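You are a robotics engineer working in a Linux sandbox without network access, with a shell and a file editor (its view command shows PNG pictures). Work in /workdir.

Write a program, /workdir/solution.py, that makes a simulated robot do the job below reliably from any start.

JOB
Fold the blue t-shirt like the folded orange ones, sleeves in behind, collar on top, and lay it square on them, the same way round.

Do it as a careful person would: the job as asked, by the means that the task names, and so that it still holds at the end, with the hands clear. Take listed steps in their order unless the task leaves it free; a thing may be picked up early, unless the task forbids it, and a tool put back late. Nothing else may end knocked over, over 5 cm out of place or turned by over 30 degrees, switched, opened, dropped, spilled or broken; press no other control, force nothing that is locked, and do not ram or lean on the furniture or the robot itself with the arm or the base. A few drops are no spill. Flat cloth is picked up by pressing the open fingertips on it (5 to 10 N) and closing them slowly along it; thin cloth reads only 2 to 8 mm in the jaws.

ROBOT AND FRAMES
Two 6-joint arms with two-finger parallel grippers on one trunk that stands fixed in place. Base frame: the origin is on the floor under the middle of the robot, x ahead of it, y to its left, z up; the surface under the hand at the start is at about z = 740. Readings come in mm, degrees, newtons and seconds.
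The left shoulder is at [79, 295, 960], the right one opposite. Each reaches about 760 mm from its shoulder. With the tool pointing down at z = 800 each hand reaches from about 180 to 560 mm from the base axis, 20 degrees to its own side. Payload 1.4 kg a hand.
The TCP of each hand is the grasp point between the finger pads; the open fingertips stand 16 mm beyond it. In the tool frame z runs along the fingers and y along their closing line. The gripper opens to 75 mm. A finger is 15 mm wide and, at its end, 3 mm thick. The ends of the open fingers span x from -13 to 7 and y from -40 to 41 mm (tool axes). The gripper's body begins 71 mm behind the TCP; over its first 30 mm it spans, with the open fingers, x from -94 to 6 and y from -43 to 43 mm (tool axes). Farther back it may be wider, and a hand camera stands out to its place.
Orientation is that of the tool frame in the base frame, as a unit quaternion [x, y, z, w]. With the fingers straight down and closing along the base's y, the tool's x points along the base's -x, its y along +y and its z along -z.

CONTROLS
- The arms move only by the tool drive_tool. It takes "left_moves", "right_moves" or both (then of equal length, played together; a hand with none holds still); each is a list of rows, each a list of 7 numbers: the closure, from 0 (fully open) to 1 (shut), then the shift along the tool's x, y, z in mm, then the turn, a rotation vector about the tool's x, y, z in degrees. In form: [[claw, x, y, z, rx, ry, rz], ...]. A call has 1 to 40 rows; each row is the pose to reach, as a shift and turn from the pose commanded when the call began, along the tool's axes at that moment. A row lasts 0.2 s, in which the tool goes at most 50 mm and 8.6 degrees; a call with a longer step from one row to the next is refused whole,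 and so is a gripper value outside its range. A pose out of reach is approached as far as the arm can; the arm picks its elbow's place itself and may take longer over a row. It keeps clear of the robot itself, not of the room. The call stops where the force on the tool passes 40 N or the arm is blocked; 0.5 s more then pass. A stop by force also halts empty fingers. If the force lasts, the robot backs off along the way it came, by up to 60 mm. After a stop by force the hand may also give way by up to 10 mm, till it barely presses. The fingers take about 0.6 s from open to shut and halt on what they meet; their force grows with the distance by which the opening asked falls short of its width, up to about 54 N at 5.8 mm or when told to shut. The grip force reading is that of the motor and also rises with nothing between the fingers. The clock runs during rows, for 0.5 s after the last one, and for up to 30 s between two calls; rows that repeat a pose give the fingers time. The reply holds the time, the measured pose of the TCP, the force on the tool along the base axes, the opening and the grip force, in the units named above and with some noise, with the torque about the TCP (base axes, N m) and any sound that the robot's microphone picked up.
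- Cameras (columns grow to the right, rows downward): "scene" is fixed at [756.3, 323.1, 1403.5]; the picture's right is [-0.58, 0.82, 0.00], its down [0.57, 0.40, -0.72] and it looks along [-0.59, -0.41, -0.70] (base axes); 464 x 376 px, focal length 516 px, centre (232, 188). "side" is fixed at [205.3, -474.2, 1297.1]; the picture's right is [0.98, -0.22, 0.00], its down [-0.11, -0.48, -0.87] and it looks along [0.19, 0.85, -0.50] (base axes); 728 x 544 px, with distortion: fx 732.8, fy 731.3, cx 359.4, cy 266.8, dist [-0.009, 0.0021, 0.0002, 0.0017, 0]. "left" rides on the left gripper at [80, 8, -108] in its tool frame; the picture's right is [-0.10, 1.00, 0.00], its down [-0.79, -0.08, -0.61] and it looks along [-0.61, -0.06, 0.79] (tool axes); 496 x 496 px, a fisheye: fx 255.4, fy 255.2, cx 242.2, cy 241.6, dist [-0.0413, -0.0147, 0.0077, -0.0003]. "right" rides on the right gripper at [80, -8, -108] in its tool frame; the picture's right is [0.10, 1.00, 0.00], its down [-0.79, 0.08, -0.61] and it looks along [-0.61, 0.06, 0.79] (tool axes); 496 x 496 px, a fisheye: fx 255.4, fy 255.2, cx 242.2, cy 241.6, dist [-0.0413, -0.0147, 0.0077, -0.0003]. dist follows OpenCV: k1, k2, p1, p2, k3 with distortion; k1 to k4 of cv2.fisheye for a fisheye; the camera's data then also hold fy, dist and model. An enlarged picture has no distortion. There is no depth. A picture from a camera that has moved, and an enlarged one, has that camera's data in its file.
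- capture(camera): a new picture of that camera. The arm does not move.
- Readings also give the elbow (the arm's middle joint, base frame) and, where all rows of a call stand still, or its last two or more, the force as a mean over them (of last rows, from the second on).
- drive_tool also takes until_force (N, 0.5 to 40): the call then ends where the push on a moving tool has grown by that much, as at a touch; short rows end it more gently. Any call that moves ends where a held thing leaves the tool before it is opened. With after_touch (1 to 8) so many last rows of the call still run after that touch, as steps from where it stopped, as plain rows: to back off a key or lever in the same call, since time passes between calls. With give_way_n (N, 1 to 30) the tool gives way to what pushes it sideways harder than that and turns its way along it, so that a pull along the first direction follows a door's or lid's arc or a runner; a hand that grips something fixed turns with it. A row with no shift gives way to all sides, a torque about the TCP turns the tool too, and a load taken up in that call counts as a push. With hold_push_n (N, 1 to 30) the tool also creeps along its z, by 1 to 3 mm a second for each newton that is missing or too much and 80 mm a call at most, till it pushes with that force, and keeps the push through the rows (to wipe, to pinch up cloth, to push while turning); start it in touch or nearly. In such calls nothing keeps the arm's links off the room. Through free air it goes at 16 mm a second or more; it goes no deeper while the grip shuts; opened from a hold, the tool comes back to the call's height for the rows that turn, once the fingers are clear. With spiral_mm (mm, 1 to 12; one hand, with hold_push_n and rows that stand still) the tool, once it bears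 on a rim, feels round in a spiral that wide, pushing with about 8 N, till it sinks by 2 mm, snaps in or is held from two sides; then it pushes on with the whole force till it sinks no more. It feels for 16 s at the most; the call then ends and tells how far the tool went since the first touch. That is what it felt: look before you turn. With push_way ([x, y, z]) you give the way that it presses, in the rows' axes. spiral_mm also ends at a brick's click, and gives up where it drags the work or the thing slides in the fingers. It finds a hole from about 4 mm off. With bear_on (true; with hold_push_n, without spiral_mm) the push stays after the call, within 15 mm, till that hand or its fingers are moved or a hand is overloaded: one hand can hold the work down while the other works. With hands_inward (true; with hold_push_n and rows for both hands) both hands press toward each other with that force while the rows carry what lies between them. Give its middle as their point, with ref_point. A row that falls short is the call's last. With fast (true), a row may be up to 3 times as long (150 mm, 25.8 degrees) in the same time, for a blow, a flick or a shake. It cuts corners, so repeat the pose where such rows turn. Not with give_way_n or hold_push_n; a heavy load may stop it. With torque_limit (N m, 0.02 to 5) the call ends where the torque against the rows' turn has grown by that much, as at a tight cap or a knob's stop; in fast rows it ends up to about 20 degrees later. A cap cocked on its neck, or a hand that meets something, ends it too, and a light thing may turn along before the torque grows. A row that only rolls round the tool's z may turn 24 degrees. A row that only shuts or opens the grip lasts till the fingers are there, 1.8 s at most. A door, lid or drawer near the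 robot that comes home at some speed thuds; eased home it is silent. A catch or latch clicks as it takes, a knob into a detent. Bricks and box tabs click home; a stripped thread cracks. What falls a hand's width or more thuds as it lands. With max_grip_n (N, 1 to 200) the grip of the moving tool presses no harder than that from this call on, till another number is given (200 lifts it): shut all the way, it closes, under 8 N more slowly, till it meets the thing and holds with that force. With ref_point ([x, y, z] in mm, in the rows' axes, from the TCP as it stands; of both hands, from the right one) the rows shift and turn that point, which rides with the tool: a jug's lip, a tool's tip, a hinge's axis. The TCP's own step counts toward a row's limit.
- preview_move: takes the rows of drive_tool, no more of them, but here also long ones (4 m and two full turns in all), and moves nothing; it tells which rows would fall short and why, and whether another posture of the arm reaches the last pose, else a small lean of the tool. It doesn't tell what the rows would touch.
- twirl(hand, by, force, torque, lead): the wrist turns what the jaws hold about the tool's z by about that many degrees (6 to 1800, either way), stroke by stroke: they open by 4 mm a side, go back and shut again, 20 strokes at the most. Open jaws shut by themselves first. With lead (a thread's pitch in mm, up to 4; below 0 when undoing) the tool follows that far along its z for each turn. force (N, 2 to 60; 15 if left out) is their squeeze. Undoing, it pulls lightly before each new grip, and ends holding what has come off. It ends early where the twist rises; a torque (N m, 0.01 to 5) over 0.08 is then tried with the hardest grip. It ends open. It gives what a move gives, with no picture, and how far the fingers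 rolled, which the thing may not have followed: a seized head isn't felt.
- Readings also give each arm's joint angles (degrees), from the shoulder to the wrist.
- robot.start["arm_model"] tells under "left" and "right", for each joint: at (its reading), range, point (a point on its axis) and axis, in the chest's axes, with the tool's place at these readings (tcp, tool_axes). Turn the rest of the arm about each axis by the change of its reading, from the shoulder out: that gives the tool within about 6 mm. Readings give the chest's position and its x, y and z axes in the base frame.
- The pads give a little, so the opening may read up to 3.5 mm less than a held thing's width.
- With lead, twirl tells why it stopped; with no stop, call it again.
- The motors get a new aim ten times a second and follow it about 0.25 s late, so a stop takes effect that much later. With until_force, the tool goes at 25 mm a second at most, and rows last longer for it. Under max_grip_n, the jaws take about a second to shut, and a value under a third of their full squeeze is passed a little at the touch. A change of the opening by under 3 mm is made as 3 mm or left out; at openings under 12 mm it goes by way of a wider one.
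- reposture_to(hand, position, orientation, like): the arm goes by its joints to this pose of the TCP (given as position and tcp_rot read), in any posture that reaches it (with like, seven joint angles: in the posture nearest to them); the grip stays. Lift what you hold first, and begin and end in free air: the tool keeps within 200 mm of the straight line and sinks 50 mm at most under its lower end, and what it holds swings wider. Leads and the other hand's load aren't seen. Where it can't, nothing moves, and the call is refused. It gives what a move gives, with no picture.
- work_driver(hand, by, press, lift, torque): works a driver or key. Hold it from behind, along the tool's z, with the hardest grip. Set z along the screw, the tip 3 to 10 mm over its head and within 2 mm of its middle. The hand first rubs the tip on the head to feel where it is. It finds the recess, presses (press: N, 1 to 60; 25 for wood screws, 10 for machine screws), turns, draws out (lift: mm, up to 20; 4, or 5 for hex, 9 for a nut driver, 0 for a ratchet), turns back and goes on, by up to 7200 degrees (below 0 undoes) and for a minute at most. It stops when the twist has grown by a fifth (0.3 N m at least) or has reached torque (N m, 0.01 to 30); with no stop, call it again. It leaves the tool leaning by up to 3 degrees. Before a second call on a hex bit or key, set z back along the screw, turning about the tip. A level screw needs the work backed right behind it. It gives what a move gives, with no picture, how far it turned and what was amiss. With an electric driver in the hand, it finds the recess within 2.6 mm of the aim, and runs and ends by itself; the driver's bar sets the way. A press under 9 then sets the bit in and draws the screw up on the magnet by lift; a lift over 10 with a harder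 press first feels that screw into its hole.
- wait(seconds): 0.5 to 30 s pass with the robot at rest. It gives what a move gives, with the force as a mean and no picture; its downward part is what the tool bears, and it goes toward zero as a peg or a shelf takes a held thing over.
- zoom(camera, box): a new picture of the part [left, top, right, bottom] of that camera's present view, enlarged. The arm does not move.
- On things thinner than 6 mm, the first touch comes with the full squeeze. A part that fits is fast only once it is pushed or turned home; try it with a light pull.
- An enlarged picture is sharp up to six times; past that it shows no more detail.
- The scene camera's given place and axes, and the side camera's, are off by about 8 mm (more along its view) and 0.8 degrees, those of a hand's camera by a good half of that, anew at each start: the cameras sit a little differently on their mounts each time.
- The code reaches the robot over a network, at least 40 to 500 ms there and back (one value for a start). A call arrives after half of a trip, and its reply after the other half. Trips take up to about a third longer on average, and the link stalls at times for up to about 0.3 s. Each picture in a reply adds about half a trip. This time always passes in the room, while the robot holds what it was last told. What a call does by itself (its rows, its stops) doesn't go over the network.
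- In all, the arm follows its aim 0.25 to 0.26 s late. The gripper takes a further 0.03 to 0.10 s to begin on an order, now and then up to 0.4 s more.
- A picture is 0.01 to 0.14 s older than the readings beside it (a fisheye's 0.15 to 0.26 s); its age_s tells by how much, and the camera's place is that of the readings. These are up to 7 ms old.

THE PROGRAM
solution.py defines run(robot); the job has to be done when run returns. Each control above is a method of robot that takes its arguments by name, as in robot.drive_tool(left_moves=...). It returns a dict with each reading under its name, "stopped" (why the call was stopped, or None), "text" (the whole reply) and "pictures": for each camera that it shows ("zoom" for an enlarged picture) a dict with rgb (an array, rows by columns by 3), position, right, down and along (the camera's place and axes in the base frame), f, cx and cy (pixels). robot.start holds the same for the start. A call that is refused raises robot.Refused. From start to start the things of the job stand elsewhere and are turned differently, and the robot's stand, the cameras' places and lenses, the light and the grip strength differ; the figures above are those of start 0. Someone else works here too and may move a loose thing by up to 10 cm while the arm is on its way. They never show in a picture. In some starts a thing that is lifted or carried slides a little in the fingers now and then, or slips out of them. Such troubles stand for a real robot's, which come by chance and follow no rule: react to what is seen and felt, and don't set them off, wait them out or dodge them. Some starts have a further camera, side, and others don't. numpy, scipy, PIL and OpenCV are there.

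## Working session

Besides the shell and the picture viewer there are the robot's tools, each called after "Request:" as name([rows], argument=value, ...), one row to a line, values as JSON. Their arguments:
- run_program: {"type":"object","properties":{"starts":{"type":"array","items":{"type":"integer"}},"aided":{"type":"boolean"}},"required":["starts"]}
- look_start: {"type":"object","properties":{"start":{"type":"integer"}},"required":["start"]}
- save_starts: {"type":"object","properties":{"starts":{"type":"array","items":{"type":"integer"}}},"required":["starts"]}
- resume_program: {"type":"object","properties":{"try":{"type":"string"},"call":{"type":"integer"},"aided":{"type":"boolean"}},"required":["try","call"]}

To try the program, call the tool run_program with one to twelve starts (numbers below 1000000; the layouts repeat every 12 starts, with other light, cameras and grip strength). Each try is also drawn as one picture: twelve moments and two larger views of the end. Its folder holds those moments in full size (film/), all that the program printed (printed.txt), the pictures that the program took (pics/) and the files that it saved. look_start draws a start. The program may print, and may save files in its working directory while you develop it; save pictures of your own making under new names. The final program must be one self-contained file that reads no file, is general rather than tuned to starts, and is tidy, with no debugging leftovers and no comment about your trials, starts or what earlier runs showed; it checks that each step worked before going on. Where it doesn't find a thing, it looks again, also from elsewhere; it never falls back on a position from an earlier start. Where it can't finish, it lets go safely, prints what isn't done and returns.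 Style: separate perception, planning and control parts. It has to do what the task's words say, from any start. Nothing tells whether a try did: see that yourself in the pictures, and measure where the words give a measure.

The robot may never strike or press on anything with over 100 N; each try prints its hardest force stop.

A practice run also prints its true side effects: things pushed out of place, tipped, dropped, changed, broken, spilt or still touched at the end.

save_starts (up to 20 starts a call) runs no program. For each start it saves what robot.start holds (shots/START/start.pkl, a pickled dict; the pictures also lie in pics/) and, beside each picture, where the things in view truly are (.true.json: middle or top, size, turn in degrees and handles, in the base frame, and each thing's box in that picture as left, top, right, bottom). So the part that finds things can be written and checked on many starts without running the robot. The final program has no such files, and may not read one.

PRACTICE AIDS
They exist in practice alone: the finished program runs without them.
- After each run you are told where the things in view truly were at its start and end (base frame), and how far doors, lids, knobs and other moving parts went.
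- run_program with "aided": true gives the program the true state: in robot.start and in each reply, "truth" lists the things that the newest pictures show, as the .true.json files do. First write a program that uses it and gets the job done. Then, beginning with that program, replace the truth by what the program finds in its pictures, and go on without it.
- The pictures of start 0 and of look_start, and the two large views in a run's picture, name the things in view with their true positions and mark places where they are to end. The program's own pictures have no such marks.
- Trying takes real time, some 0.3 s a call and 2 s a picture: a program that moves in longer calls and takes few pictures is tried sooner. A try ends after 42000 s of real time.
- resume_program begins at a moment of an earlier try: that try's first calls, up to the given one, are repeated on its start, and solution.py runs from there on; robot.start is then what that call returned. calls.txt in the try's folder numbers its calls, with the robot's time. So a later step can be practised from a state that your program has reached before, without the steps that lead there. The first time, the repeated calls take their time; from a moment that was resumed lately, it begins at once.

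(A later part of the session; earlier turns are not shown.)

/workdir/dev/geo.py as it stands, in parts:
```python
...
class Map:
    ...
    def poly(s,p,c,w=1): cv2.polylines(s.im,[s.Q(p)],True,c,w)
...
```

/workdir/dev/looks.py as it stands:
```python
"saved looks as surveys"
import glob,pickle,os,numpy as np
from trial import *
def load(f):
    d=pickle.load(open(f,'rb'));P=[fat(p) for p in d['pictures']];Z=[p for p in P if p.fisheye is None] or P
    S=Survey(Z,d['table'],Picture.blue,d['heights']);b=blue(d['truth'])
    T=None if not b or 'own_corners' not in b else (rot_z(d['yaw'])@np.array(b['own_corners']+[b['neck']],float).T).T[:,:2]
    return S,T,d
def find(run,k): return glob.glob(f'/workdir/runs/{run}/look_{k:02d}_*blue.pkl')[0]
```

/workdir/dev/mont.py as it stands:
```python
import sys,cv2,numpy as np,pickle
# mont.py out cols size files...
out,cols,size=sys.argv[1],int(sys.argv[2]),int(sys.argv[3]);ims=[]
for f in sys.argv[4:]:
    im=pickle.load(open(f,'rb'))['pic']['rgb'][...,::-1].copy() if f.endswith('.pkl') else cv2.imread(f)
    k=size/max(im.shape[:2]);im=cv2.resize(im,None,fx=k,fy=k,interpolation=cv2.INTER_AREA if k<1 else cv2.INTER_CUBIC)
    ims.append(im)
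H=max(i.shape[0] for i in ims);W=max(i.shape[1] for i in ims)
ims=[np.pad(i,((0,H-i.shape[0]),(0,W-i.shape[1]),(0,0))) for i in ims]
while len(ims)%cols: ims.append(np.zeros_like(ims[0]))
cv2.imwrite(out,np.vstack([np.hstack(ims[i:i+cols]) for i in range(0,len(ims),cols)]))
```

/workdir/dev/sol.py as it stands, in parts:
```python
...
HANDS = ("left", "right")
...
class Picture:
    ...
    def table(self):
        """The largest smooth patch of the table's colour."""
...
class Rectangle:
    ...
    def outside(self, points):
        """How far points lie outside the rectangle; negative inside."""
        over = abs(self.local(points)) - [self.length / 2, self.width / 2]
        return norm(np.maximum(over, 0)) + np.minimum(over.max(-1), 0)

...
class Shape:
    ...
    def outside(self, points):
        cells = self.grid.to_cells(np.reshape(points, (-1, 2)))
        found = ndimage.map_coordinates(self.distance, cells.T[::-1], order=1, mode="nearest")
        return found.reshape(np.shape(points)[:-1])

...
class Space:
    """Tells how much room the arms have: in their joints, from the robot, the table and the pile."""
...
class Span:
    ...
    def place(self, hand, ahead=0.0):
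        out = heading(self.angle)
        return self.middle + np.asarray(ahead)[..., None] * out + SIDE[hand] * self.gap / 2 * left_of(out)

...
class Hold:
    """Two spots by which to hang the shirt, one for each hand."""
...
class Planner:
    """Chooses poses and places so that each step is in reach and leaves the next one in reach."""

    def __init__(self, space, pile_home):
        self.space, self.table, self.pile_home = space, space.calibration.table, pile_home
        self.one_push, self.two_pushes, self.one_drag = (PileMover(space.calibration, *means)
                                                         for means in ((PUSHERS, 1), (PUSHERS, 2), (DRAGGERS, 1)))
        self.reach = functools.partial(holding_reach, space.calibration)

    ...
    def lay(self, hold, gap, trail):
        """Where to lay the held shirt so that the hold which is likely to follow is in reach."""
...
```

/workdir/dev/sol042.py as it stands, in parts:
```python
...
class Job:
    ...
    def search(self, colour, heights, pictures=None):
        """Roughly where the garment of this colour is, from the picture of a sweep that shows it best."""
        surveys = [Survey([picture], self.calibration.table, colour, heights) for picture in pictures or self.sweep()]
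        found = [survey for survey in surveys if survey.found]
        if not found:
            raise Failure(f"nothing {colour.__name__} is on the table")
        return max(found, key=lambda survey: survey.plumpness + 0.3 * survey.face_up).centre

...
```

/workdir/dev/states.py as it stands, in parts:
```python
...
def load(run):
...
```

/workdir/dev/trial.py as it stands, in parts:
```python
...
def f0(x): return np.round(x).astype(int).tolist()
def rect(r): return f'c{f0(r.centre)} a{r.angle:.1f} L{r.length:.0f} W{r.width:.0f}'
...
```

View /tmp/m.png

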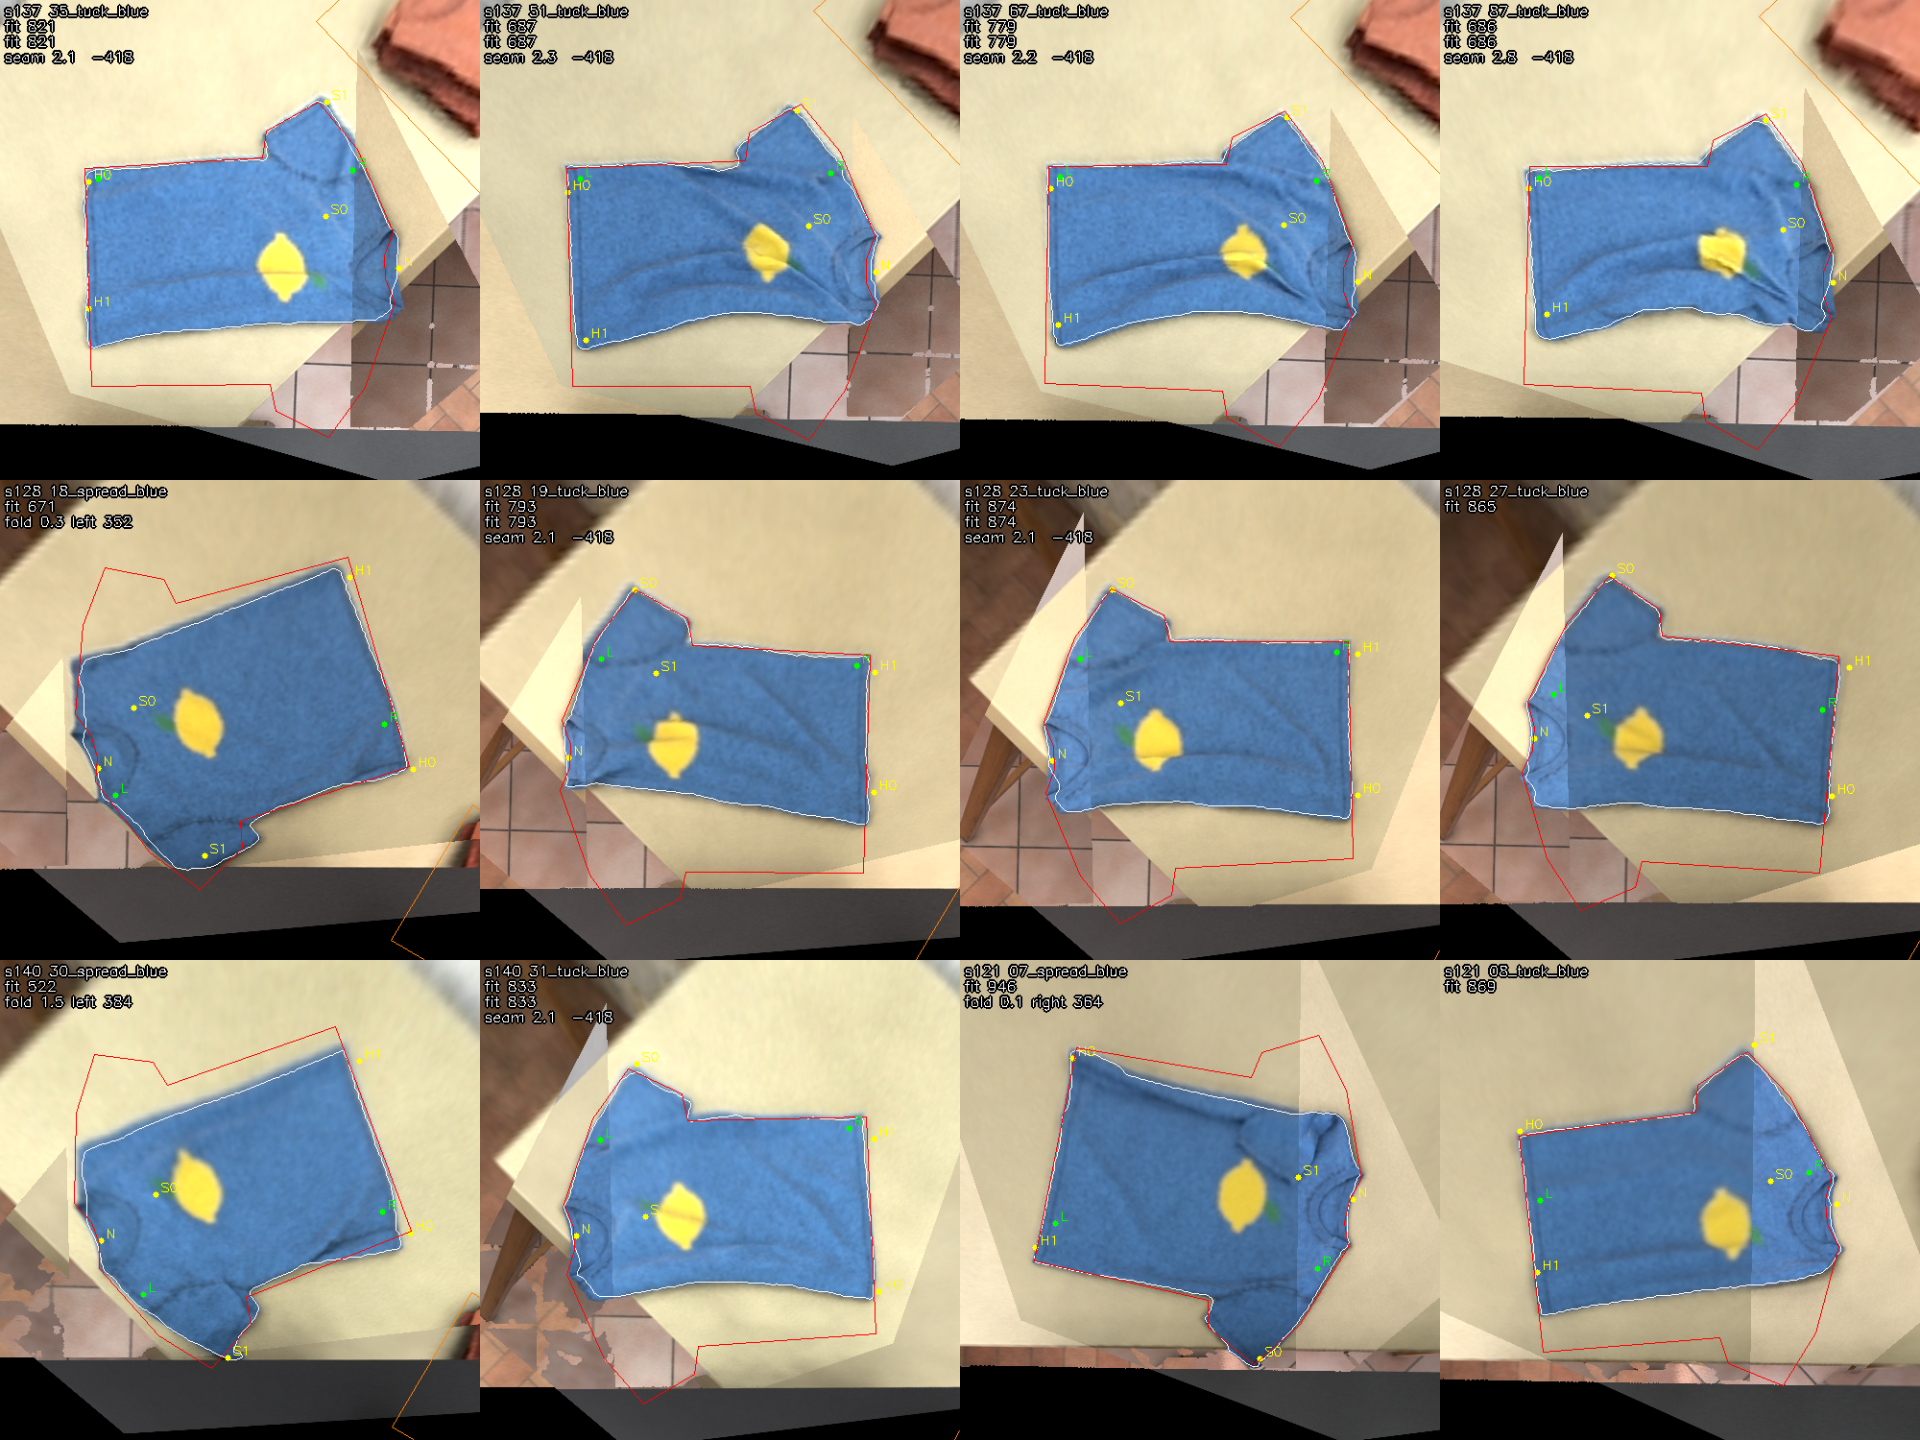

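```bash
cd /workdir; sed -n '1,/^def backed/p' src/e_legs.py
```

```text
# ======================================================================================
# Planning: the legs of looking, pinching, carrying and letting go
# ======================================================================================

QUICK, BRISK, GENTLE, CREEP = 470.0, 235.0, 120.0, 47.0  # mm per second
WIDE, NARROW = 75.0, 55.0  # openings for pinching a corner and a fold
GRIP = NARROW / 2  # cloth that a pinch takes up on either side
STROKE = 35.0  # how far a hand that has let go strokes the held edge flat
CLEARANCE = 40.0  # between hanging cloth and the table
RUN_UP = 32.0  # how far from the pile a pushing hand comes down
TAUT = 10.0  # by so much the soft arms are told to spread beyond the cloth between them
FOLDED_LENGTH = 246.0
HALF_HANG = FOLDED_LENGTH - WIDE / 2
SWEEP = [(25, -15, 80, 85, 90, 0), (5, -10, 85, 80, 70, 35), (10, 30, 60, 72, 90, -35), (-10, 15, 95, 55, 110, 0),
         (-60, -14, 85, 85, 90, -15), (35, 5, 85, 78, 100, 20)]  # joint angles from which to see the whole table


def survey_pose(hand, target):
    """High up and tipped so that the hand's camera has a clear view of the table toward `target`."""
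    turn = min(-SIDE[hand] * outward(hand, target), 34.0)
    return pose_at(hand, np.array([turn, -16.0, 85.0, 85.0, 90.0, 0.0]))


def parked(hand):
    """Out of the other arm's way."""
    return survey_pose(hand, shoulder(hand)[:2] + heading(15 * SIDE[hand]))


def overlook_pose(space, hand, target):
    """The pose from which the hand's camera sees all round `target` clear of the fingers, and most steeply."""
    way = outward(hand, target)
    radii, heights, tilts = (a.ravel() for a in np.meshgrid(np.arange(150, 620, 25), np.arange(180, 470, 40),
                                                            np.arange(0, 61, 10)))
    poses = sloping(hand, at_height(shoulder(hand)[:2] + radii[:, None] * heading(way), heights), way, tilts, 0)
    (seat, lens), axes = space.calibration.mounts[hand], axes_of(poses)
    lenses = (poses[:, :3] + axes @ seat)[:, None]
    rays = at_height(Rectangle(target, way, 350, 350).corners(), PILE_HEIGHT) - lenses
    seen = rays @ axes @ lens
    down = np.degrees(np.arctan2(seen[..., 1], seen[..., 2]))
    at_shelf = lenses + rays * (SHELF_HIGH[2] - lenses[..., 2:]) / rays[..., 2:]
    behind_shelf = np.minimum(SHELF_HIGH - at_shelf, at_shelf - SHELF_LOW)[..., :2].min(-1)
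    costs = (np.maximum(abs(down + 28) - 20, 0).max(1) + 10 * unit(rays.mean(1))[:, 2]
             + np.maximum(behind_shelf, 0).max(1) / 4 + np.maximum(6 - space.room(hand, poses)[0].min(-1), 0) ** 2)
    return poses[costs.argmin()]


@dataclass
class Span:
    """The line between the hands, or many such: its middle, the way it faces, its length and the hands' yaws on it."""
    middle: np.ndarray
    angle: float
    gap: float
    yaws: tuple = (0.0, 0.0)
    limit: float = 105.0  # how far a hand's yaw follows the line, from the way its arm points
    floor: float = 0.0  # the height of what lies under it
    tilts: tuple = (0.0, 0.0)  # of the hands, as they pinched
    toes: tuple = None  # of hands that face each other: by so much more they slope aloft, to keep the cloth from flaring

    @classmethod
    def between(cls, left, right):
        return cls((left + right) / 2, bearing(left - right) - 90, norm(left - right))

    @classmethod
    def held_by(cls, poses):
        span = cls.between(*(poses[hand][:2] for hand in HANDS))
        return replace(span, yaws=tuple(poses[hand][YAW] - span.angle for hand in HANDS),
                       tilts=tuple(poses[hand][TILT] for hand in HANDS))

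    @property
    def skews(self):
        """By how much each hand's fingers are turned from the line, their inner side ahead."""
        return wrap(np.add(self.yaws, 90), 180) * [1, -1]

    def place(self, hand, ahead=0.0):
        out = heading(self.angle)
        return self.middle + np.asarray(ahead)[..., None] * out + SIDE[hand] * self.gap / 2 * left_of(out)

    def moved(self, ahead=0.0, wider=0.0):
        return replace(self, middle=self.middle + ahead * heading(self.angle), gap=self.gap + wider)

    def pick(self, index):
        return replace(self, middle=self.middle[index], angle=self.angle[index])

    def poses(self, space, height):
        places = [self.place(hand) for hand in HANDS]
        yaws = [natural_yaw(hand, place, self.angle + yaw, self.limit) for hand, place, yaw in zip(HANDS, places, self.yaws)]
        if self.toes is not None:
            toes = np.clip((height - 50) / 110, 0, 1) * np.sin(np.radians(self.yaws)) * self.toes * [-1, 1]
            return space.settle_both(places, self.floor + height, yaws, self.tilts + toes)
        return {hand: space.settle(hand, place, self.floor + height, yaw) for hand, place, yaw in zip(HANDS, places, yaws)}


def withdrawn(hand, pose, rise):
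    """Higher by `rise`, and nearer to the shoulder if the arm is stretched."""
    out = pose[:2] - shoulder(hand)[:2]
    return pose + np.r_[-unit(out) * np.clip(norm(out) - 480, 0, rise), rise, 0, 0, 0]


def add_touch(route, poses, width, hover=100.0):
    """Down onto the cloth with open jaws, and press."""
    route.jaws(poses, width)
    route.move({hand: lifted(pose, hover) for hand, pose in poses.items()}, QUICK)
    route.move({hand: lifted(pose, 30) for hand, pose in poses.items()}, BRISK)
    route.move(poses, CREEP, exact=True)
    for share in (0.5, 1.0):
        route.jaws(poses, width, share * PINCH_FORCE)
        route.pause(1)


def add_pinch(route, poses, width, slide=(0.0, 0.0)):
    """Press and shut, sliding by `slide` to end at the poses. A hand that the other arm reaches over comes in low."""
    slide = np.r_[slide, 0, 0, 0, 0]
    starts = {hand: pose - slide for hand, pose in poses.items()}
    if len(poses) > 1 and arms_gap(*(route.space.room(hand, starts[hand])[1] for hand in HANDS)) < 45:
        near, far = sorted(HANDS, key=lambda hand: poses[hand][0])
        aside = starts[near] + [-10, 120 * SIDE[near], 0, 0, 0, 0]
        route.jaws(HANDS, width)
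        route.move({near: lifted(aside, 130), far: lifted(starts[far], 150)}, QUICK)
        route.move({near: lifted(aside, 60), far: lifted(starts[far], 90)}, BRISK)
        add_touch(route, starts, width, 45.0)
    else:
        add_touch(route, starts, width)
    for step in range(5):
        route.jaws(poses, width * (1 - step / 4), PINCH_FORCE + 0.5 * (step % 2))
        route.move({hand: pose + slide * min(step + 1, 4) / 4 for hand, pose in starts.items()}, exact=True)
    route.pause(1)
    route.jaws(poses, 0.0)


def add_second_bite(route, hands):
    """These jaws smooth out what they have pinched, press harder and shut again."""
    for share in (0.3, 0.6, 1.0, 1.0, 0.75, 0.5, 0.25, 0.0, 0.0):
        route.jaws(HANDS, 0.0, FIRM_FORCE)
        route.jaws(hands, share * WIDE, FIRM_FORCE)
        route.pause(1)


def add_lift(route, height, wider=-4.0, toes=None):
    """Straight up with what both hands have pinched."""
    held = replace(Span.held_by({hand: route.end(hand) for hand in HANDS}), limit=180.0, toes=toes).moved(wider=wider)
    route.move({hand: placed(route.end(hand), held.place(hand), route.end(hand)[2] - TABLE_Z + 60) for hand in HANDS}, BRISK)
    route.move(held.poses(route.space, height), BRISK)


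def add_carry(route, span, height, speed):
    """Bring what both hands have lifted to `span`, turning it on the way."""
    start, low = Span.held_by({hand: route.end(hand) for hand in HANDS}), route.end("left")[2] - TABLE_Z
    end = Span.held_by(span.poses(route.space, height))
    turn = wrap(end.angle - start.angle)
    rolls = np.add(end.yaws, end.angle) - np.add(start.yaws, start.angle) - turn
    for share in (0.25, 0.5, 0.75, 1.0):
        now = Span(start.middle + share * (span.middle - start.middle), start.angle + share * turn, span.gap,
                   start.yaws + share * rolls, 180.0, tilts=start.tilts + share * np.subtract(end.tilts, start.tilts),
                   toes=None if span.toes is None else (0.0, 0.0))
        route.move(now.poses(route.space, low + (span.floor + height - low) * min(1.5 * share, 1)), speed)


def add_hanging(route, lay, height):
    """Lift the pinched shirt till it hangs free over the middle of its lay; returns the span there."""
    add_lift(route, 80)
    span = replace(lay.span.moved(0.45 * lay.travel), gap=route.gap)
    add_carry(route, span, height, QUICK)
    return span


def add_shakes(route, span, height, count=2):
    here = span.poses(route.space, height)
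    for ahead in (55, -55) * count:
        route.move({hand: placed(here[hand], span.place(hand, ahead), height) for hand in HANDS}, 600.0)


def add_lay(route, span, travel, hang, rest, clearance=CLEARANCE, stroke=STROKE):
    """Let the hanging cloth's end touch down `travel` ahead of `span`, draw it out from there and let go."""
    way = np.sign(travel)
    route.move(span.moved(travel).poses(route.space, hang + clearance), 1.5 * BRISK)
    route.pause(2)
    for ahead, height, speed in ((travel, hang, 200), (travel - 80 * way, hang - 50, 200), (55 * way, 50, 215), (0, rest, GENTLE)):
        route.move(span.moved(ahead).poses(route.space, height), speed)
    add_release(route, HANDS, -way * heading(span.angle), stroke)


def add_spreading(route, lay, hold):
    """Bring the hanging shirt to where its lay begins, and lay it out."""
    add_carry(route, lay.span.moved(lay.travel), hold.hang + CLEARANCE, 1.5 * BRISK)
    add_lay(route, lay.span, lay.travel, hold.hang, 8 if hold.lengthwise else 13, stroke=hold.stroke)


def add_tuck(route, span, way):
    """Raise the pinched fold toward the body, which lies `way` of it, till the wing hangs; then lay it on the wing."""
    for ahead, height, speed in ((23, 75, BRISK), (73, 140, BRISK), (154, 176, BRISK), (154, 176, 0), (154, 136, BRISK),
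                                 (48, 48, 190), (-2, 10, GENTLE)):
        if speed:
            route.move(span.moved(way * ahead, 12).poses(route.space, height), speed)
        else:
            route.pause(2)
    add_release(route, HANDS, -way * heading(span.angle))


def add_halving(route, lay):
    """Lift the strip by its middle and lay it down doubled."""
    add_lift(route, HALF_HANG - 10, TAUT, lay.span.toes)
    add_carry(route, lay.span.moved(lay.travel), HALF_HANG + 30, BRISK)
    add_lay(route, lay.span, lay.travel, HALF_HANG, 15, 30)


def add_stacking(route, held, lay, hang):
    """Peel the folded shirt off the table by its fold, and lay it on the pile, its collar first."""
    for ahead, height in ((15, 55), (70, 130), (130, hang - 15)):
        route.move(held.moved(ahead, TAUT).poses(route.space, height), BRISK)
    add_carry(route, lay.span.moved(lay.travel - 20), hang + 25, BRISK)
    add_lay(route, lay.span, lay.travel, hang, 15, 15)


def backed(pose):
```

```bash
cd /workdir; cat > dev/folds.py <<'E'
"all first long folds: hold, pull, outcome"
import sys,re,glob
rows=[]
for run in sys.argv[1:]:
  for d in sorted(glob.glob(f'/workdir/runs/{run}*')):
    cur=None;st=int(d.split('start')[1])
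    for l in open(d+'/log.txt'):
        w=l.split()
        if l.startswith('>> lie'): fit=w[3]
        if l.startswith('>> HOLD'):
            cur=None
            if w[2]=='fold' and ' None ' not in l: cur=[st%12 in(4,5,8),w[12],f"{run[1:]}_{st} fit{fit} g{w[10]} tr{re.search(r'lay .*?\] \S+ (-?\d+)',l)[1]}"]
        elif cur and l.startswith('>> taut'): cur[2]+=' ->'+w[-1]
        elif cur and 'PRINT flaws' in l:
            n=re.findall(r'-?\d+\.?\d*',l);rows.append((cur[0],cur[1],cur[2]+f' e{n[0]} p{n[1]} {float(n[-2]):.0f},{float(n[-1]):.0f}'));cur=None
for k in sorted({r[:2] for r in rows}): print('rotated, slack',k,'\n ',' | '.join(r[2] for r in rows if r[:2]==k))
E
python3 dev/folds.py 038 040 042; grep -c ">> taut" runs/04[02]*/log.txt | awk -F: '{s+=$2} END {print s,"pulls"}'; grep -h "left the tool" runs/04[02]*/log.txt | grep "^#" | cut -c1-30,130-220
```

```text
rotated, slack (False, '-20]') 
  38_79 fit678 glay tr371 e0.9 p0.3 108,109 | 38_79 fit877 glay tr371 e0.5 p0.3 96,92
rotated, slack (False, '-40]') 
  38_79 fit848 glay tr-371 e0.6 p0.4 112,94 | 38_79 fit699 glay tr-371 e1.1 p0.5 114,68
rotated, slack (False, '0]') 
  38_74 fit603 glay tr-346 ->432 e0.3 p0.9 80,108 | 38_74 fit556 glay tr-346 e0.7 p0.5 89,102 | 38_74 fit820 glay tr-346 e0.6 p1.2 73,97
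rotated, slack (False, '100]') 
  38_82 fit692 glay tr371 ->429 e0.2 p0.4 112,115
rotated, slack (False, '120]') 
  38_78 fit836 glay tr371 e0.2 p0.7 118,106 | 38_81 fit783 glay tr371 e0.6 p0.1 105,99
rotated, slack (False, '180]') 
  38_82 fit823 glay tr371 e0.8 p0.1 100,90
rotated, slack (False, '20]') 
  38_73 fit927 glay tr-371 e0.2 p0.3 108,104 | 38_75 fit553 glay tr-321 ->442 e0.3 p0.3 96,94 | 38_75 fit456 glay tr-321 ->404 e0.3 p0.6 88,106 | 38_75 fit479 glay tr-321 e0.7 p2.7 38,100 | 38_75 fit776 glay tr-321 e0.4 p1.3 72,104 | 38_75 fit910 glay tr-321 e0.5 p0.8 82,99
rotated, slack (False, '369') 
  40_91 fit391 g] tr-371 ->431 e0.4 p1.2 72,115
rotated, slack (False, '370') 
  40_87 fit630 g] tr-371 ->388 e0.7 p0.9 123,121
rotated, slack (False, '377') 
  40_85 fit716 g] tr371 ->395 e1.1 p0.9 125,84
rotated, slack (False, '384') 
  40_91 fit503 g] tr371 ->442 e0.7 p1.5 65,98
rotated, slack (False, '386') 
  40_87 fit388 g] tr371 ->401 e0.4 p0.3 109,101 | 40_91 fit489 g] tr-371 ->440 e0.7 p0.1 100,96
rotated, slack (False, '388') 
  40_90 fit551 g] tr371 ->432 e0.4 p1.2 132,93
rotated, slack (False, '390') 
  40_91 fit417 g] tr-371 ->441 e0.7 p1.8 58,101
rotated, slack (False, '395') 
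  40_85 fit771 g] tr371 ->404 e1.5 p1.4 134,94
rotated, slack (False, '396') 
  40_85 fit794 g] tr-371 ->413 e0.7 p0.1 100,107
rotated, slack (False, '399') 
  40_91 fit507 g] tr-371 e0.7 p1.5 67,101
rotated, slack (False, '404') 
  40_91 fit693 g] tr371 e1.1 p0.3 108,90
rotated, slack (False, '405') 
  40_84 fit593 g] tr-371 e0.7 p0.2 97,87 | 40_95 fit713 g] tr-371 e0.2 p0.4 113,96
rotated, slack (False, '409') 
  40_91 fit787 g] tr-371 e0.5 p0.1 103,114
rotated, slack (False, '40]') 
  38_75 fit610 glay tr371 e0.4 p2. 53,108 | 38_75 fit677 glay tr371 e0.3 p1.1 77,101
rotated, slack (False, '412') 
  40_94 fit845 g] tr-371 e0.2 p0.5 113,99
rotated, slack (False, '413') 
  40_90 fit919 g] tr-371 e0.3 p0.7 118,114 | 40_91 fit765 g] tr371 e1. p0.6 115,85 | 40_91 fit568 g] tr-371 e0.6 p0.3 109,96 | 40_93 fit872 g] tr-371 e0.3 p0. 103,110
rotated, slack (False, '416') 
  40_90 fit879 g] tr-371 e0.5 p0.4 111,124
rotated, slack (False, '418') 
  40_90 fit1031 g] tr-371 e0.5 p0.5 115,122
rotated, slack (False, '419') 
  40_90 fit894 g] tr371 e0.3 p1. 127,116
rotated, slack (False, '420') 
  40_87 fit752 g] tr371 e0.4 p0.6 116,102
rotated, slack (False, '421') 
  40_90 fit889 g] tr371 e0.4 p0.8 121,106
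rotated, slack (False, '422') 
  40_90 fit893 g] tr-371 e0.5 p0.5 114,120
rotated, slack (False, '423') 
  40_90 fit646 g] tr371 e0.3 p0.9 123,112
rotated, slack (False, '424') 
  40_90 fit633 g] tr371 e0.5 p1.1 130,99
rotated, slack (False, '428') 
  40_90 fit839 g] tr-371 e0.2 p0.9 124,122
rotated, slack (False, '431') 
  40_90 fit861 g] tr-371 e0.4 p0.8 121,122
rotated, slack (False, '60]') 
  38_82 fit797 glay tr-346 e0.5 p0.1 100,107
rotated, slack (False, 'False') 
  42_121 fit946 g416 tr364 e0.1 p0.4 7,3 | 42_122 fit853 g411 tr364 e0.3 p0.3 9,7 | 42_122 fit646 g422 tr366 e0.3 p0.5 -4,-15 | 42_126 fit872 g422 tr364 e0.3 p0.5 5,-7 | 42_127 fit915 g420 tr-364 e0.5 p0.3 17,2 | 42_127 fit853 g417 tr-361 e0.5 p0.3 -4,4 | 42_131 fit753 g405 tr364 e0.6 p0.4 -32,-5 | 42_131 fit696 g414 tr-369 e0.4 p0.4 4,0
rotated, slack (False, 'True') 
  42_120 fit640 g399 tr364 ->415 e0.3 p0.3 -15,3 | 42_122 fit649 g400 tr-360 ->451 e0.5 p0.5 -40,-3
rotated, slack (True, '-300]') 
  38_80 fit622 glay tr-371 e1.2 p0. 101,80 | 38_80 fit686 glay tr371 e0.8 p0.9 81,87
rotated, slack (True, 'False') 
  42_124 fit467 g405 tr364 e0.2 p1.5 -72,-2 | 42_124 fit509 g409 tr364 e0.1 p0.8 -59,7 | 42_124 fit601 g414 tr366 e0.6 p0.9 25,-16 | 42_124 fit853 g414 tr369 e0.2 p0.2 16,5 | 42_125 fit711 g407 tr364 e0.3 p0.8 2,-10 | 42_125 fit530 g398 tr353 e1.1 p0.3 -8,-25 | 42_125 fit867 g410 tr-378 e0.8 p0.4 -4,4 | 42_128 fit852 g412 tr-339 e0.4 p0.2 22,25 | 42_128 fit671 g434 tr352 e0.2 p0.4 -9,-60 | 42_128 fit638 g404 tr375 e0.4 p0.4 0,-33 | 42_128 fit846 g409 tr377 e0.5 p0.3 -11,-3 | 42_136 fit813 g421 tr364 e0.1 p0.8 -22,-6 | 42_137 fit581 g408 tr364 e1. p0.8 5,-37 | 42_137 fit729 g430 tr364 e0.4 p1.1 -2,-22 | 42_137 fit787 g429 tr364 e0.4 p0.9 -6,-12 | 42_137 fit682 g413 tr344 e1.3 p0.5 -0,-40 | 42_137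 fit688 g421 tr344 e1.3 p0.9 -9,-32 | 42_137 fit597 g411 tr344 e1.4 p1. -16,-46 | 42_137 fit673 g419 tr344 e1.2 p1. -13,-63 | 42_137 fit776 g427 tr344 e1.3 p0.9 -8,-51 | 42_137 fit618 g414 tr344 e1.1 p0.9 -11,-37 | 42_137 fit609 g407 tr356 e0.8 p1.1 -4,-43 | 42_137 fit545 g406 tr356 e0.7 p0.9 3,-42 | 42_137 fit550 g403 tr356 e1.3 p0.8 -8,-66 | 42_137 fit776 g421 tr356 e0.1 p0.8 14,9 | 42_140 fit588 g422 tr366 e0.4 p0.9 -60,-83 | 42_140 fit579 g395 tr384 e0.7 p0.3 -28,-13 | 42_140 fit522 g395 tr384 e0.8 p0.2 2,-27 | 42_140 fit542 g397 tr384 e0.7 p0.3 -12,-16
rotated, slack (True, 'True') 
  42_125 fit549 g385 tr367 ->433 e0.8 p0.4 0,-34 | 42_125 fit531 g381 tr354 ->430 e0.5 p0.3 -10,6 | 42_140 fit391 g403 tr364 ->441 e0.3 p1. -47,-36 | 42_140 fit519 g404 tr-339 ->453 e0.5 p0.9 -23,-8 | 42_140 fit368 g391 tr364 ->444 e0.3 p0.4 -7,-4
415 pulls
#396 drive_tool t=569.8 real=10.0 stopped in row 2 (right hand): the held thing left the tool; the commanded pose is now 
```

```bash
cd /workdir; python3 dev/mont.py /tmp/m.png 7 280 $(ls runs/042_start136/top_*blue.png | head -35)
```

```text
(no output)
```

View /tmp/m.png

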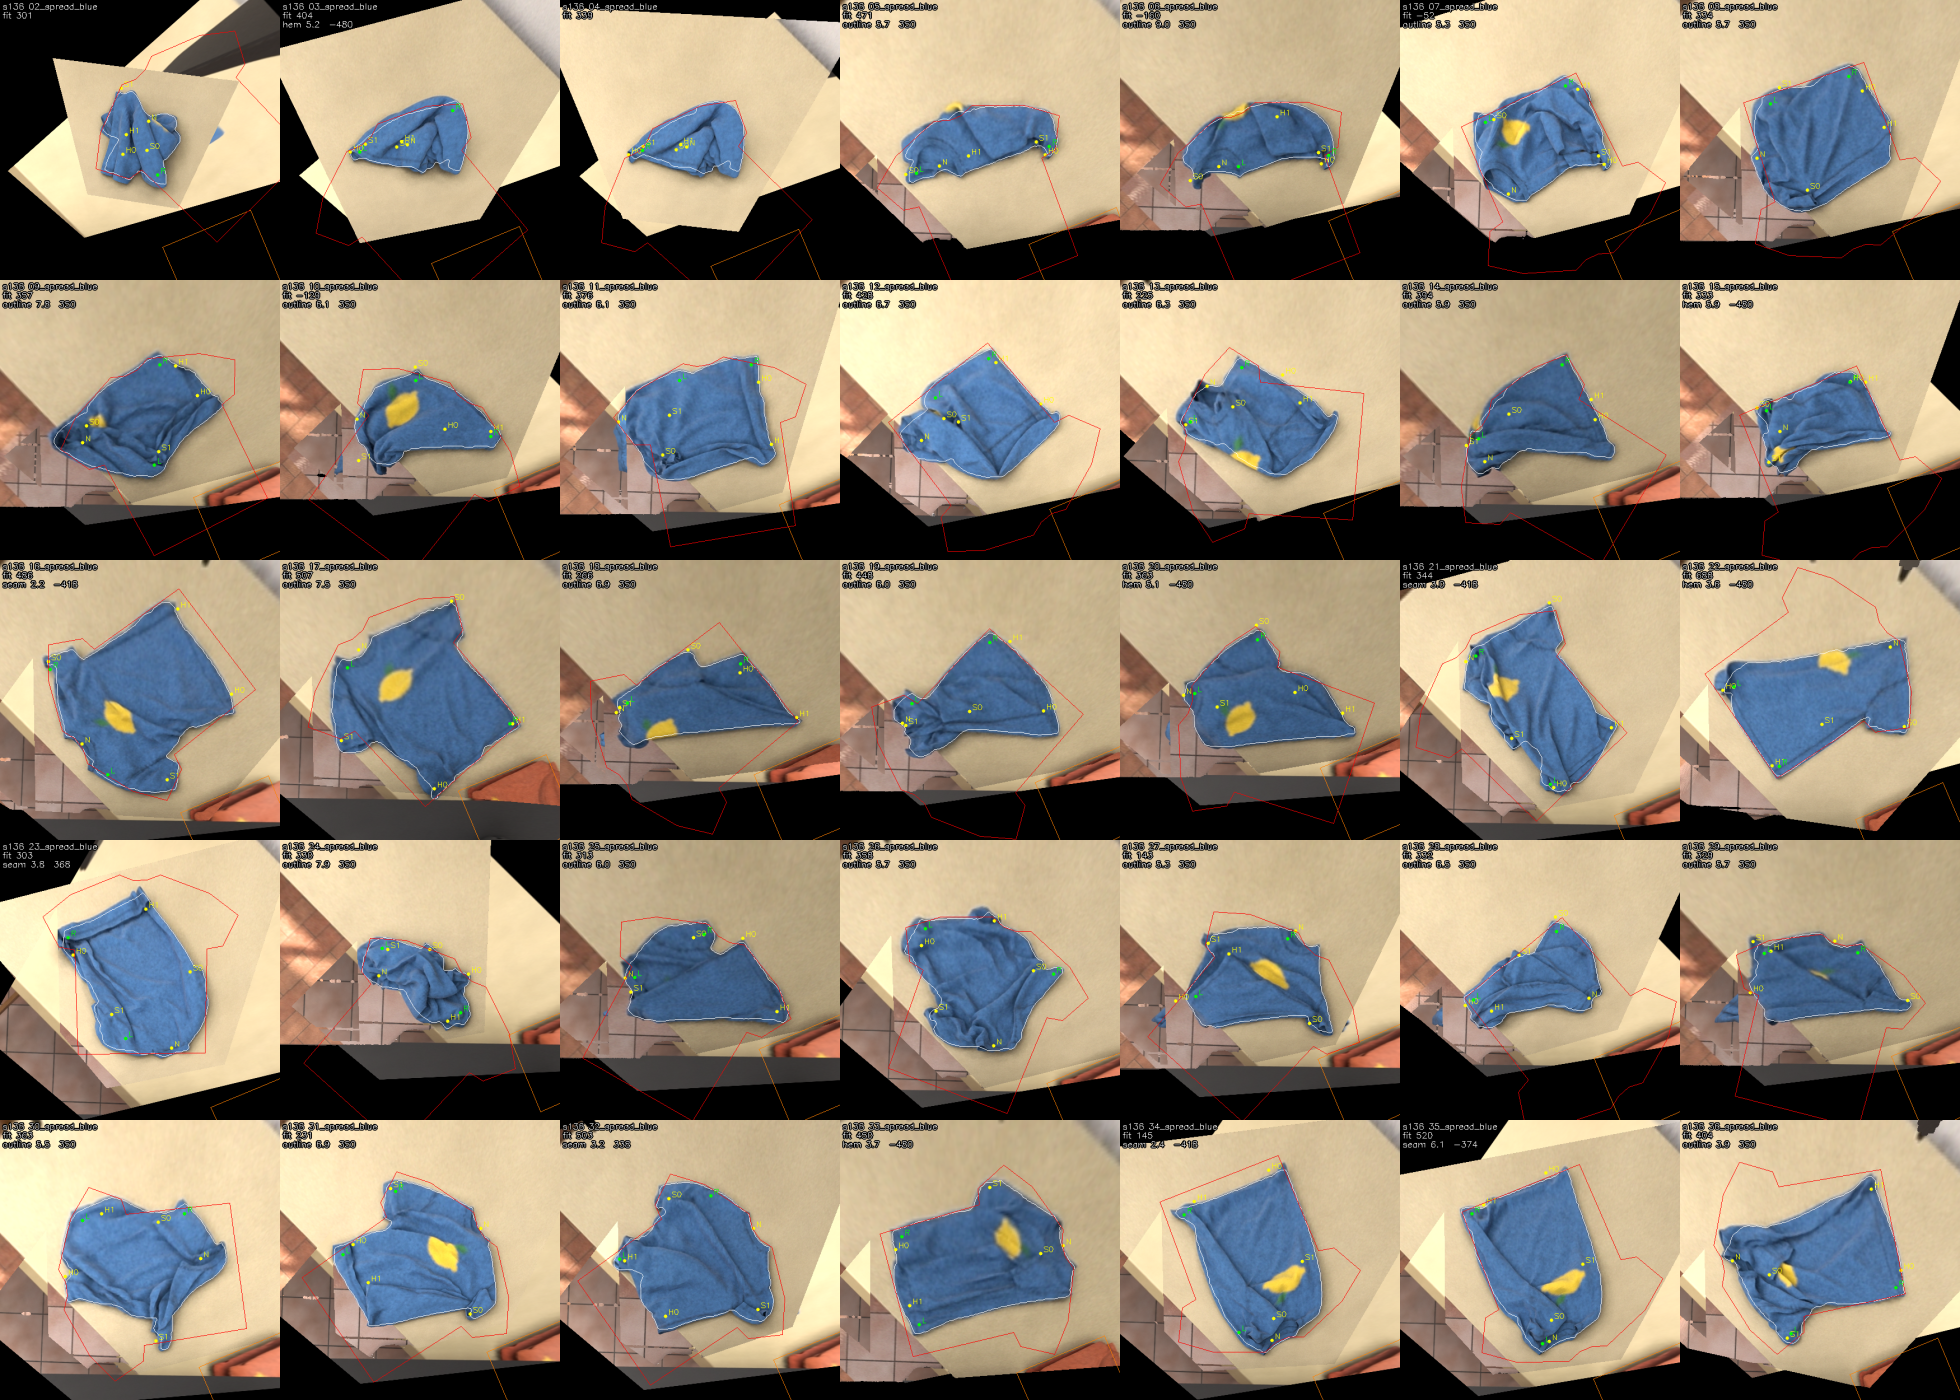

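```bash
cd /workdir/dev; cat geo.py hh.py | cut -c1-260
```

```text
"geometry of layouts: reach of both arms on the table"
import sys;sys.path.insert(0,'/workdir/dev')
from looks import *
import trial;trial.said=lambda *a:0
ST={4:'032_start40/state_032_spread',5:'032_start41/state_028_spread',8:'018_start32/state_028_spread'}
def planner(state):
    d=pickle.load(open(f'/workdir/runs/{state}.pkl','rb'));sp=Space(d['calibration'],replace(d['pile'],length=244,width=215));return Planner(sp,sp.pile),d
class Map:
    def __init__(s,P,k=.5):
        s.k=k;g=Grid((-150,-800),(850,800),1/k);pts=g.points.reshape(-1,2);im=np.full((len(pts),3),255,np.uint8);on=P.table.outside(pts)<0;im[on]=(215,230,235)
        for c,h in zip((0,2),HANDS):
            r=P.reach(h,0);o=outward(h,pts);im[(r.cost(pts,o)<.8)&on,c]-=50;im[(r.cost(pts,o+90,o-90)<.8)&on,c]-=50
        im[(pts[:,0]<163)&(abs(pts[:,1])<437)]=150
        s.im=im.reshape(*g.shape,3).transpose(1,0,2)[::-1,::-1].copy()
        for x in range(0,801,100): s.poly([(x,-800),(x,800)],(200,200,200));s.text((x,790),x)
        for y in range(-800,801,100): s.poly([(-150,y),(850,y)],(200,200,200));s.text((-140,y),y)
        s.box(P.space.pile,(0,128,255))
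    def Q(s,p): p=np.asarray(p,float)[...,:2];return np.round(np.stack([800-p[...,1],850-p[...,0]],-1)*s.k).astype(np.int32)
    def poly(s,p,c,w=1): cv2.polylines(s.im,[s.Q(p)],True,c,w)
    def text(s,p,t,c=(0,0,0)): cv2.putText(s.im,str(t),tuple(s.Q(p).tolist()),0,.4,c,1)
    def box(s,b,c,w=2): s.poly(b.corners(),c,w);s.poly([b.centre,b.point(b.length/2,0)],c,w)
if __name__=='__main__':
    I=[]
    for n,st in ST.items():
        P,d=planner(st);m=Map(P,.42);h=P.home;m.poly([h.span.place(x) for x in HANDS],(255,0,0),2);m.text(d['whereabouts'],'heap');print(n,rect(P.table),h,rect(P.space.pile),P.stacking_cost(P.space.pile));m.box(P.berth,(0,0,255),1);I.append(m.im)
    cv2.imwrite('/tmp/m.png',np.hstack(I))
"hem lay and what follows per layout"
from geo import *
ST={}
for d in sorted(glob.glob('/workdir/runs/03[238]_start*')+glob.glob('/workdir/runs/040_start*')):
    s=sorted(glob.glob(d+'/state_*'))
    if s: ST[int(d.split('start')[1])%12]=s[0][14:-4]
for d in glob.glob('/workdir/runs/041_start*'): ST[int(d.split('start')[1])]=glob.glob(d+'/state_*')[0][14:-4]
def setup(n):
    d=pickle.load(open(f'/workdir/runs/{ST[n]}.pkl','rb'));home=d['pile']
    if n==5: d=pickle.load(open(sorted(glob.glob('/workdir/runs/040_start89/state_*'))[-1],'rb'));d['pile']=replace(d['pile'],width=220)
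    sp=Space(d['calibration'],d['pile']);return Planner(sp,home),d
def L(l): return f'{f0(l.span.middle)} {l.span.angle:.0f} T{l.travel:.0f} c{l.cost:.1f}'
def one(n):
    P,d=setup(n);t=time.time();out=[f'== {n} H {P.collar_hand} home {L(P.home)} {time.time()-t:.0f}s'];bad=OTHER[P.collar_hand]
    for name,h,gap,tr in[('hem',Hold('hem',hang=HEM_HANG),285,-1)]+[('bad',Hold('seam',upright=1 if bad=='right' else -1,hang=393),420,tr) for tr in(1,-1)]:
        t=time.time();l=P.lay(h,gap,tr);out.append(f'   {name} {L(l)} next {[round(float(P._pinch_cost(s,p)),1) for s,p,e in P._sequels(h,l.span,tr)]} {time.time()-t:.0f}s')
    return '\n'.join(out)
if __name__=='__main__':
    from multiprocessing import Pool
    with Pool(2) as p:
        for x in p.imap(one,map(int,sys.argv[1:])): print(x)
```

```bash
cd /workdir/dev; cat > rot.py <<'E'
"planners of the rotated layouts from run 042"
from geo import *
def setup(n,call=0):
    f=[s for s in sorted(glob.glob(f'/workdir/runs/04[2-9]_start{n}/state_*'),key=lambda s:int(s.split('state_')[1].split('_')[0])) if int(s.split('state_')[1].split('_')[0])>=call][0]
    d=pickle.load(open(f,'rb'));sp=Space(d['calibration'],replace(d['pile'],length=244,width=220));return Planner(sp,d['pile_home']),d
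def L(l): return f'{f0(l.span.middle)} {l.span.angle:.0f} T{l.travel:.0f} c{l.cost:.1f}'
def draw(m,l,c,hang=440):
    m.poly([l.span.place(x) for x in HANDS],c,3);m.poly([l.span.place(x,l.travel) for x in HANDS],c,1)
    m.poly([l.span.place(x,a*np.sign(l.travel)) for x,a in(('left',0),('left',.8*hang),('right',.8*hang),('right',0))],c,1)
E
cat > /tmp/g.py <<'E'
import sys;sys.path.insert(0,'/workdir/dev')
from rot import *
import sol
oh=sol.overhang
I=[]
for n,c in((136,0),(128,0),(137,170)):
    P,d=setup(n,c);m=Map(P,.55);print(n,rect(P.table))
    for w,col in((1,(255,0,0)),(6,(0,150,0))):
        sol.overhang=lambda t,p,margin=10.0:w*oh(t,p,margin)
        for tr in(1,-1):
            for gap in(300,400,480):
                l=P.lay(Hold('outline'),gap,tr);print(' w',w,'gap',gap,L(l),'out',f0(P.table.outside(np.array([l.span.place(x,a) for a in(0,l.travel) for x in HANDS]))))
                if gap==400 and (w>1 or tr>0): draw(m,l,col if tr>0 else (0,0,255))
    I.append(m.im[:,:560] if n==137 else m.im[:,320:])
cv2.imwrite('/tmp/m.png',np.hstack(I))
E
OMP_NUM_THREADS=1 python3 /tmp/g.py
```

```text
136 c[442, -485] a44.8 L1319 W727
 w 1 gap 300 [320, -260] 15 T350 c5.4 out [12, -248, -161, -305]
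 w 1 gap 400 [320, -280] 10 T350 c6.9 out [32, -296, -167, -231]
 w 1 gap 480 [300, -280] 5 T350 c8.8 out [67, -302, -157, -200]
 w 1 gap 300 [600, -220] 25 T-465 c0.0 out [-145, -299, 12, -271]
 w 1 gap 400 [580, -220] 30 T-465 c0.5 out [-79, -261, 39, -347]
 w 1 gap 480 [560, -200] 30 T-465 c4.8 out [-12, -250, 106, -358]
 w 6 gap 300 [360, -300] 20 T310 c7.9 out [-38, -311, -168, -286]
 w 6 gap 400 [340, -340] 15 T310 c8.8 out [-15, -362, -169, -210]
 w 6 gap 480 [320, -340] 10 T310 c18.2 out [23, -355, -154, -178]
 w 6 gap 300 [600, -240] 25 T-465 c0.0 out [-160, -285, -2, -285]
 w 6 gap 400 [580, -240] 30 T-465 c1.6 out [-93, -247, 25, -362]
 w 6 gap 480 [560, -240] 30 T-465 c17.5 out [-40, -222, 78, -340]
128 c[321, -538] a45.6 L1296 W707
 w 1 gap 300 [320, -200] 10 T350 c5.0 out [5, -239, -35, -210]
 w 1 gap 400 [320, -260] 10 T350 c5.6 out [4, -321, -49, -182]
 w 1 gap 480 [320, -240] 5 T350 c6.5 out [37, -327, -14, -152]
 w 1 gap 300 [600, -260] 25 T-465 c0.0 out [-202, -208, -55, -335]
 w 1 gap 400 [600, -240] 20 T-465 c0.1 out [-154, -182, 37, -324]
 w 1 gap 480 [600, -280] 5 T-440 c1.5 out [-112, -152, 96, -268]
 w 6 gap 300 [340, -240] 15 T350 c7.6 out [-30, -288, -44, -197]
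 w 6 gap 400 [320, -280] 10 T350 c7.2 out [-10, -335, -64, -168]
 w 6 gap 480 [340, -300] 10 T310 c10.3 out [-6, -311, -73, -130]
 w 6 gap 300 [600, -200] 30 T-465 c0.0 out [-171, -246, -47, -336]
 w 6 gap 400 [580, -240] 25 T-465 c0.1 out [-143, -189, 21, -353]
 w 6 gap 480 [540, -260] 35 T-465 c6.2 out [-80, -155, 6, -241]
137 c[534, 329] a43.8 L711 W1308
 w 1 gap 300 [320, 260] -10 T310 c7.9 out [-275, -33, -253, -216]
 w 1 gap 400 [320, 260] -10 T350 c5.9 out [-315, 8, -189, -199]
 w 1 gap 480 [320, 280] -5 T310 c9.6 out [-348, 13, -159, -191]
 w 1 gap 300 [620, 180] -20 T-465 c0.0 out [-262, -180, -244, 25]
 w 1 gap 400 [580, 280] -20 T-465 c0.1 out [-177, -176, -216, 29]
 w 1 gap 480 [560, 320] -15 T-465 c0.8 out [-137, -163, -157, 78]
 w 6 gap 300 [320, 260] -10 T310 c8.0 out [-275, -33, -253, -216]
 w 6 gap 400 [320, 280] -10 T350 c7.6 out [-329, -6, -176, -213]
 w 6 gap 480 [340, 300] -10 T310 c12.1 out [-322, -2, -139, -185]
 w 6 gap 300 [600, 160] -30 T-465 c0.0 out [-281, -142, -301, -13]
 w 6 gap 400 [580, 280] -20 T-465 c0.1 out [-177, -176, -216, 29]
 w 6 gap 480 [560, 360] -10 T-465 c2.8 out [-121, -202, -133, 72]
```

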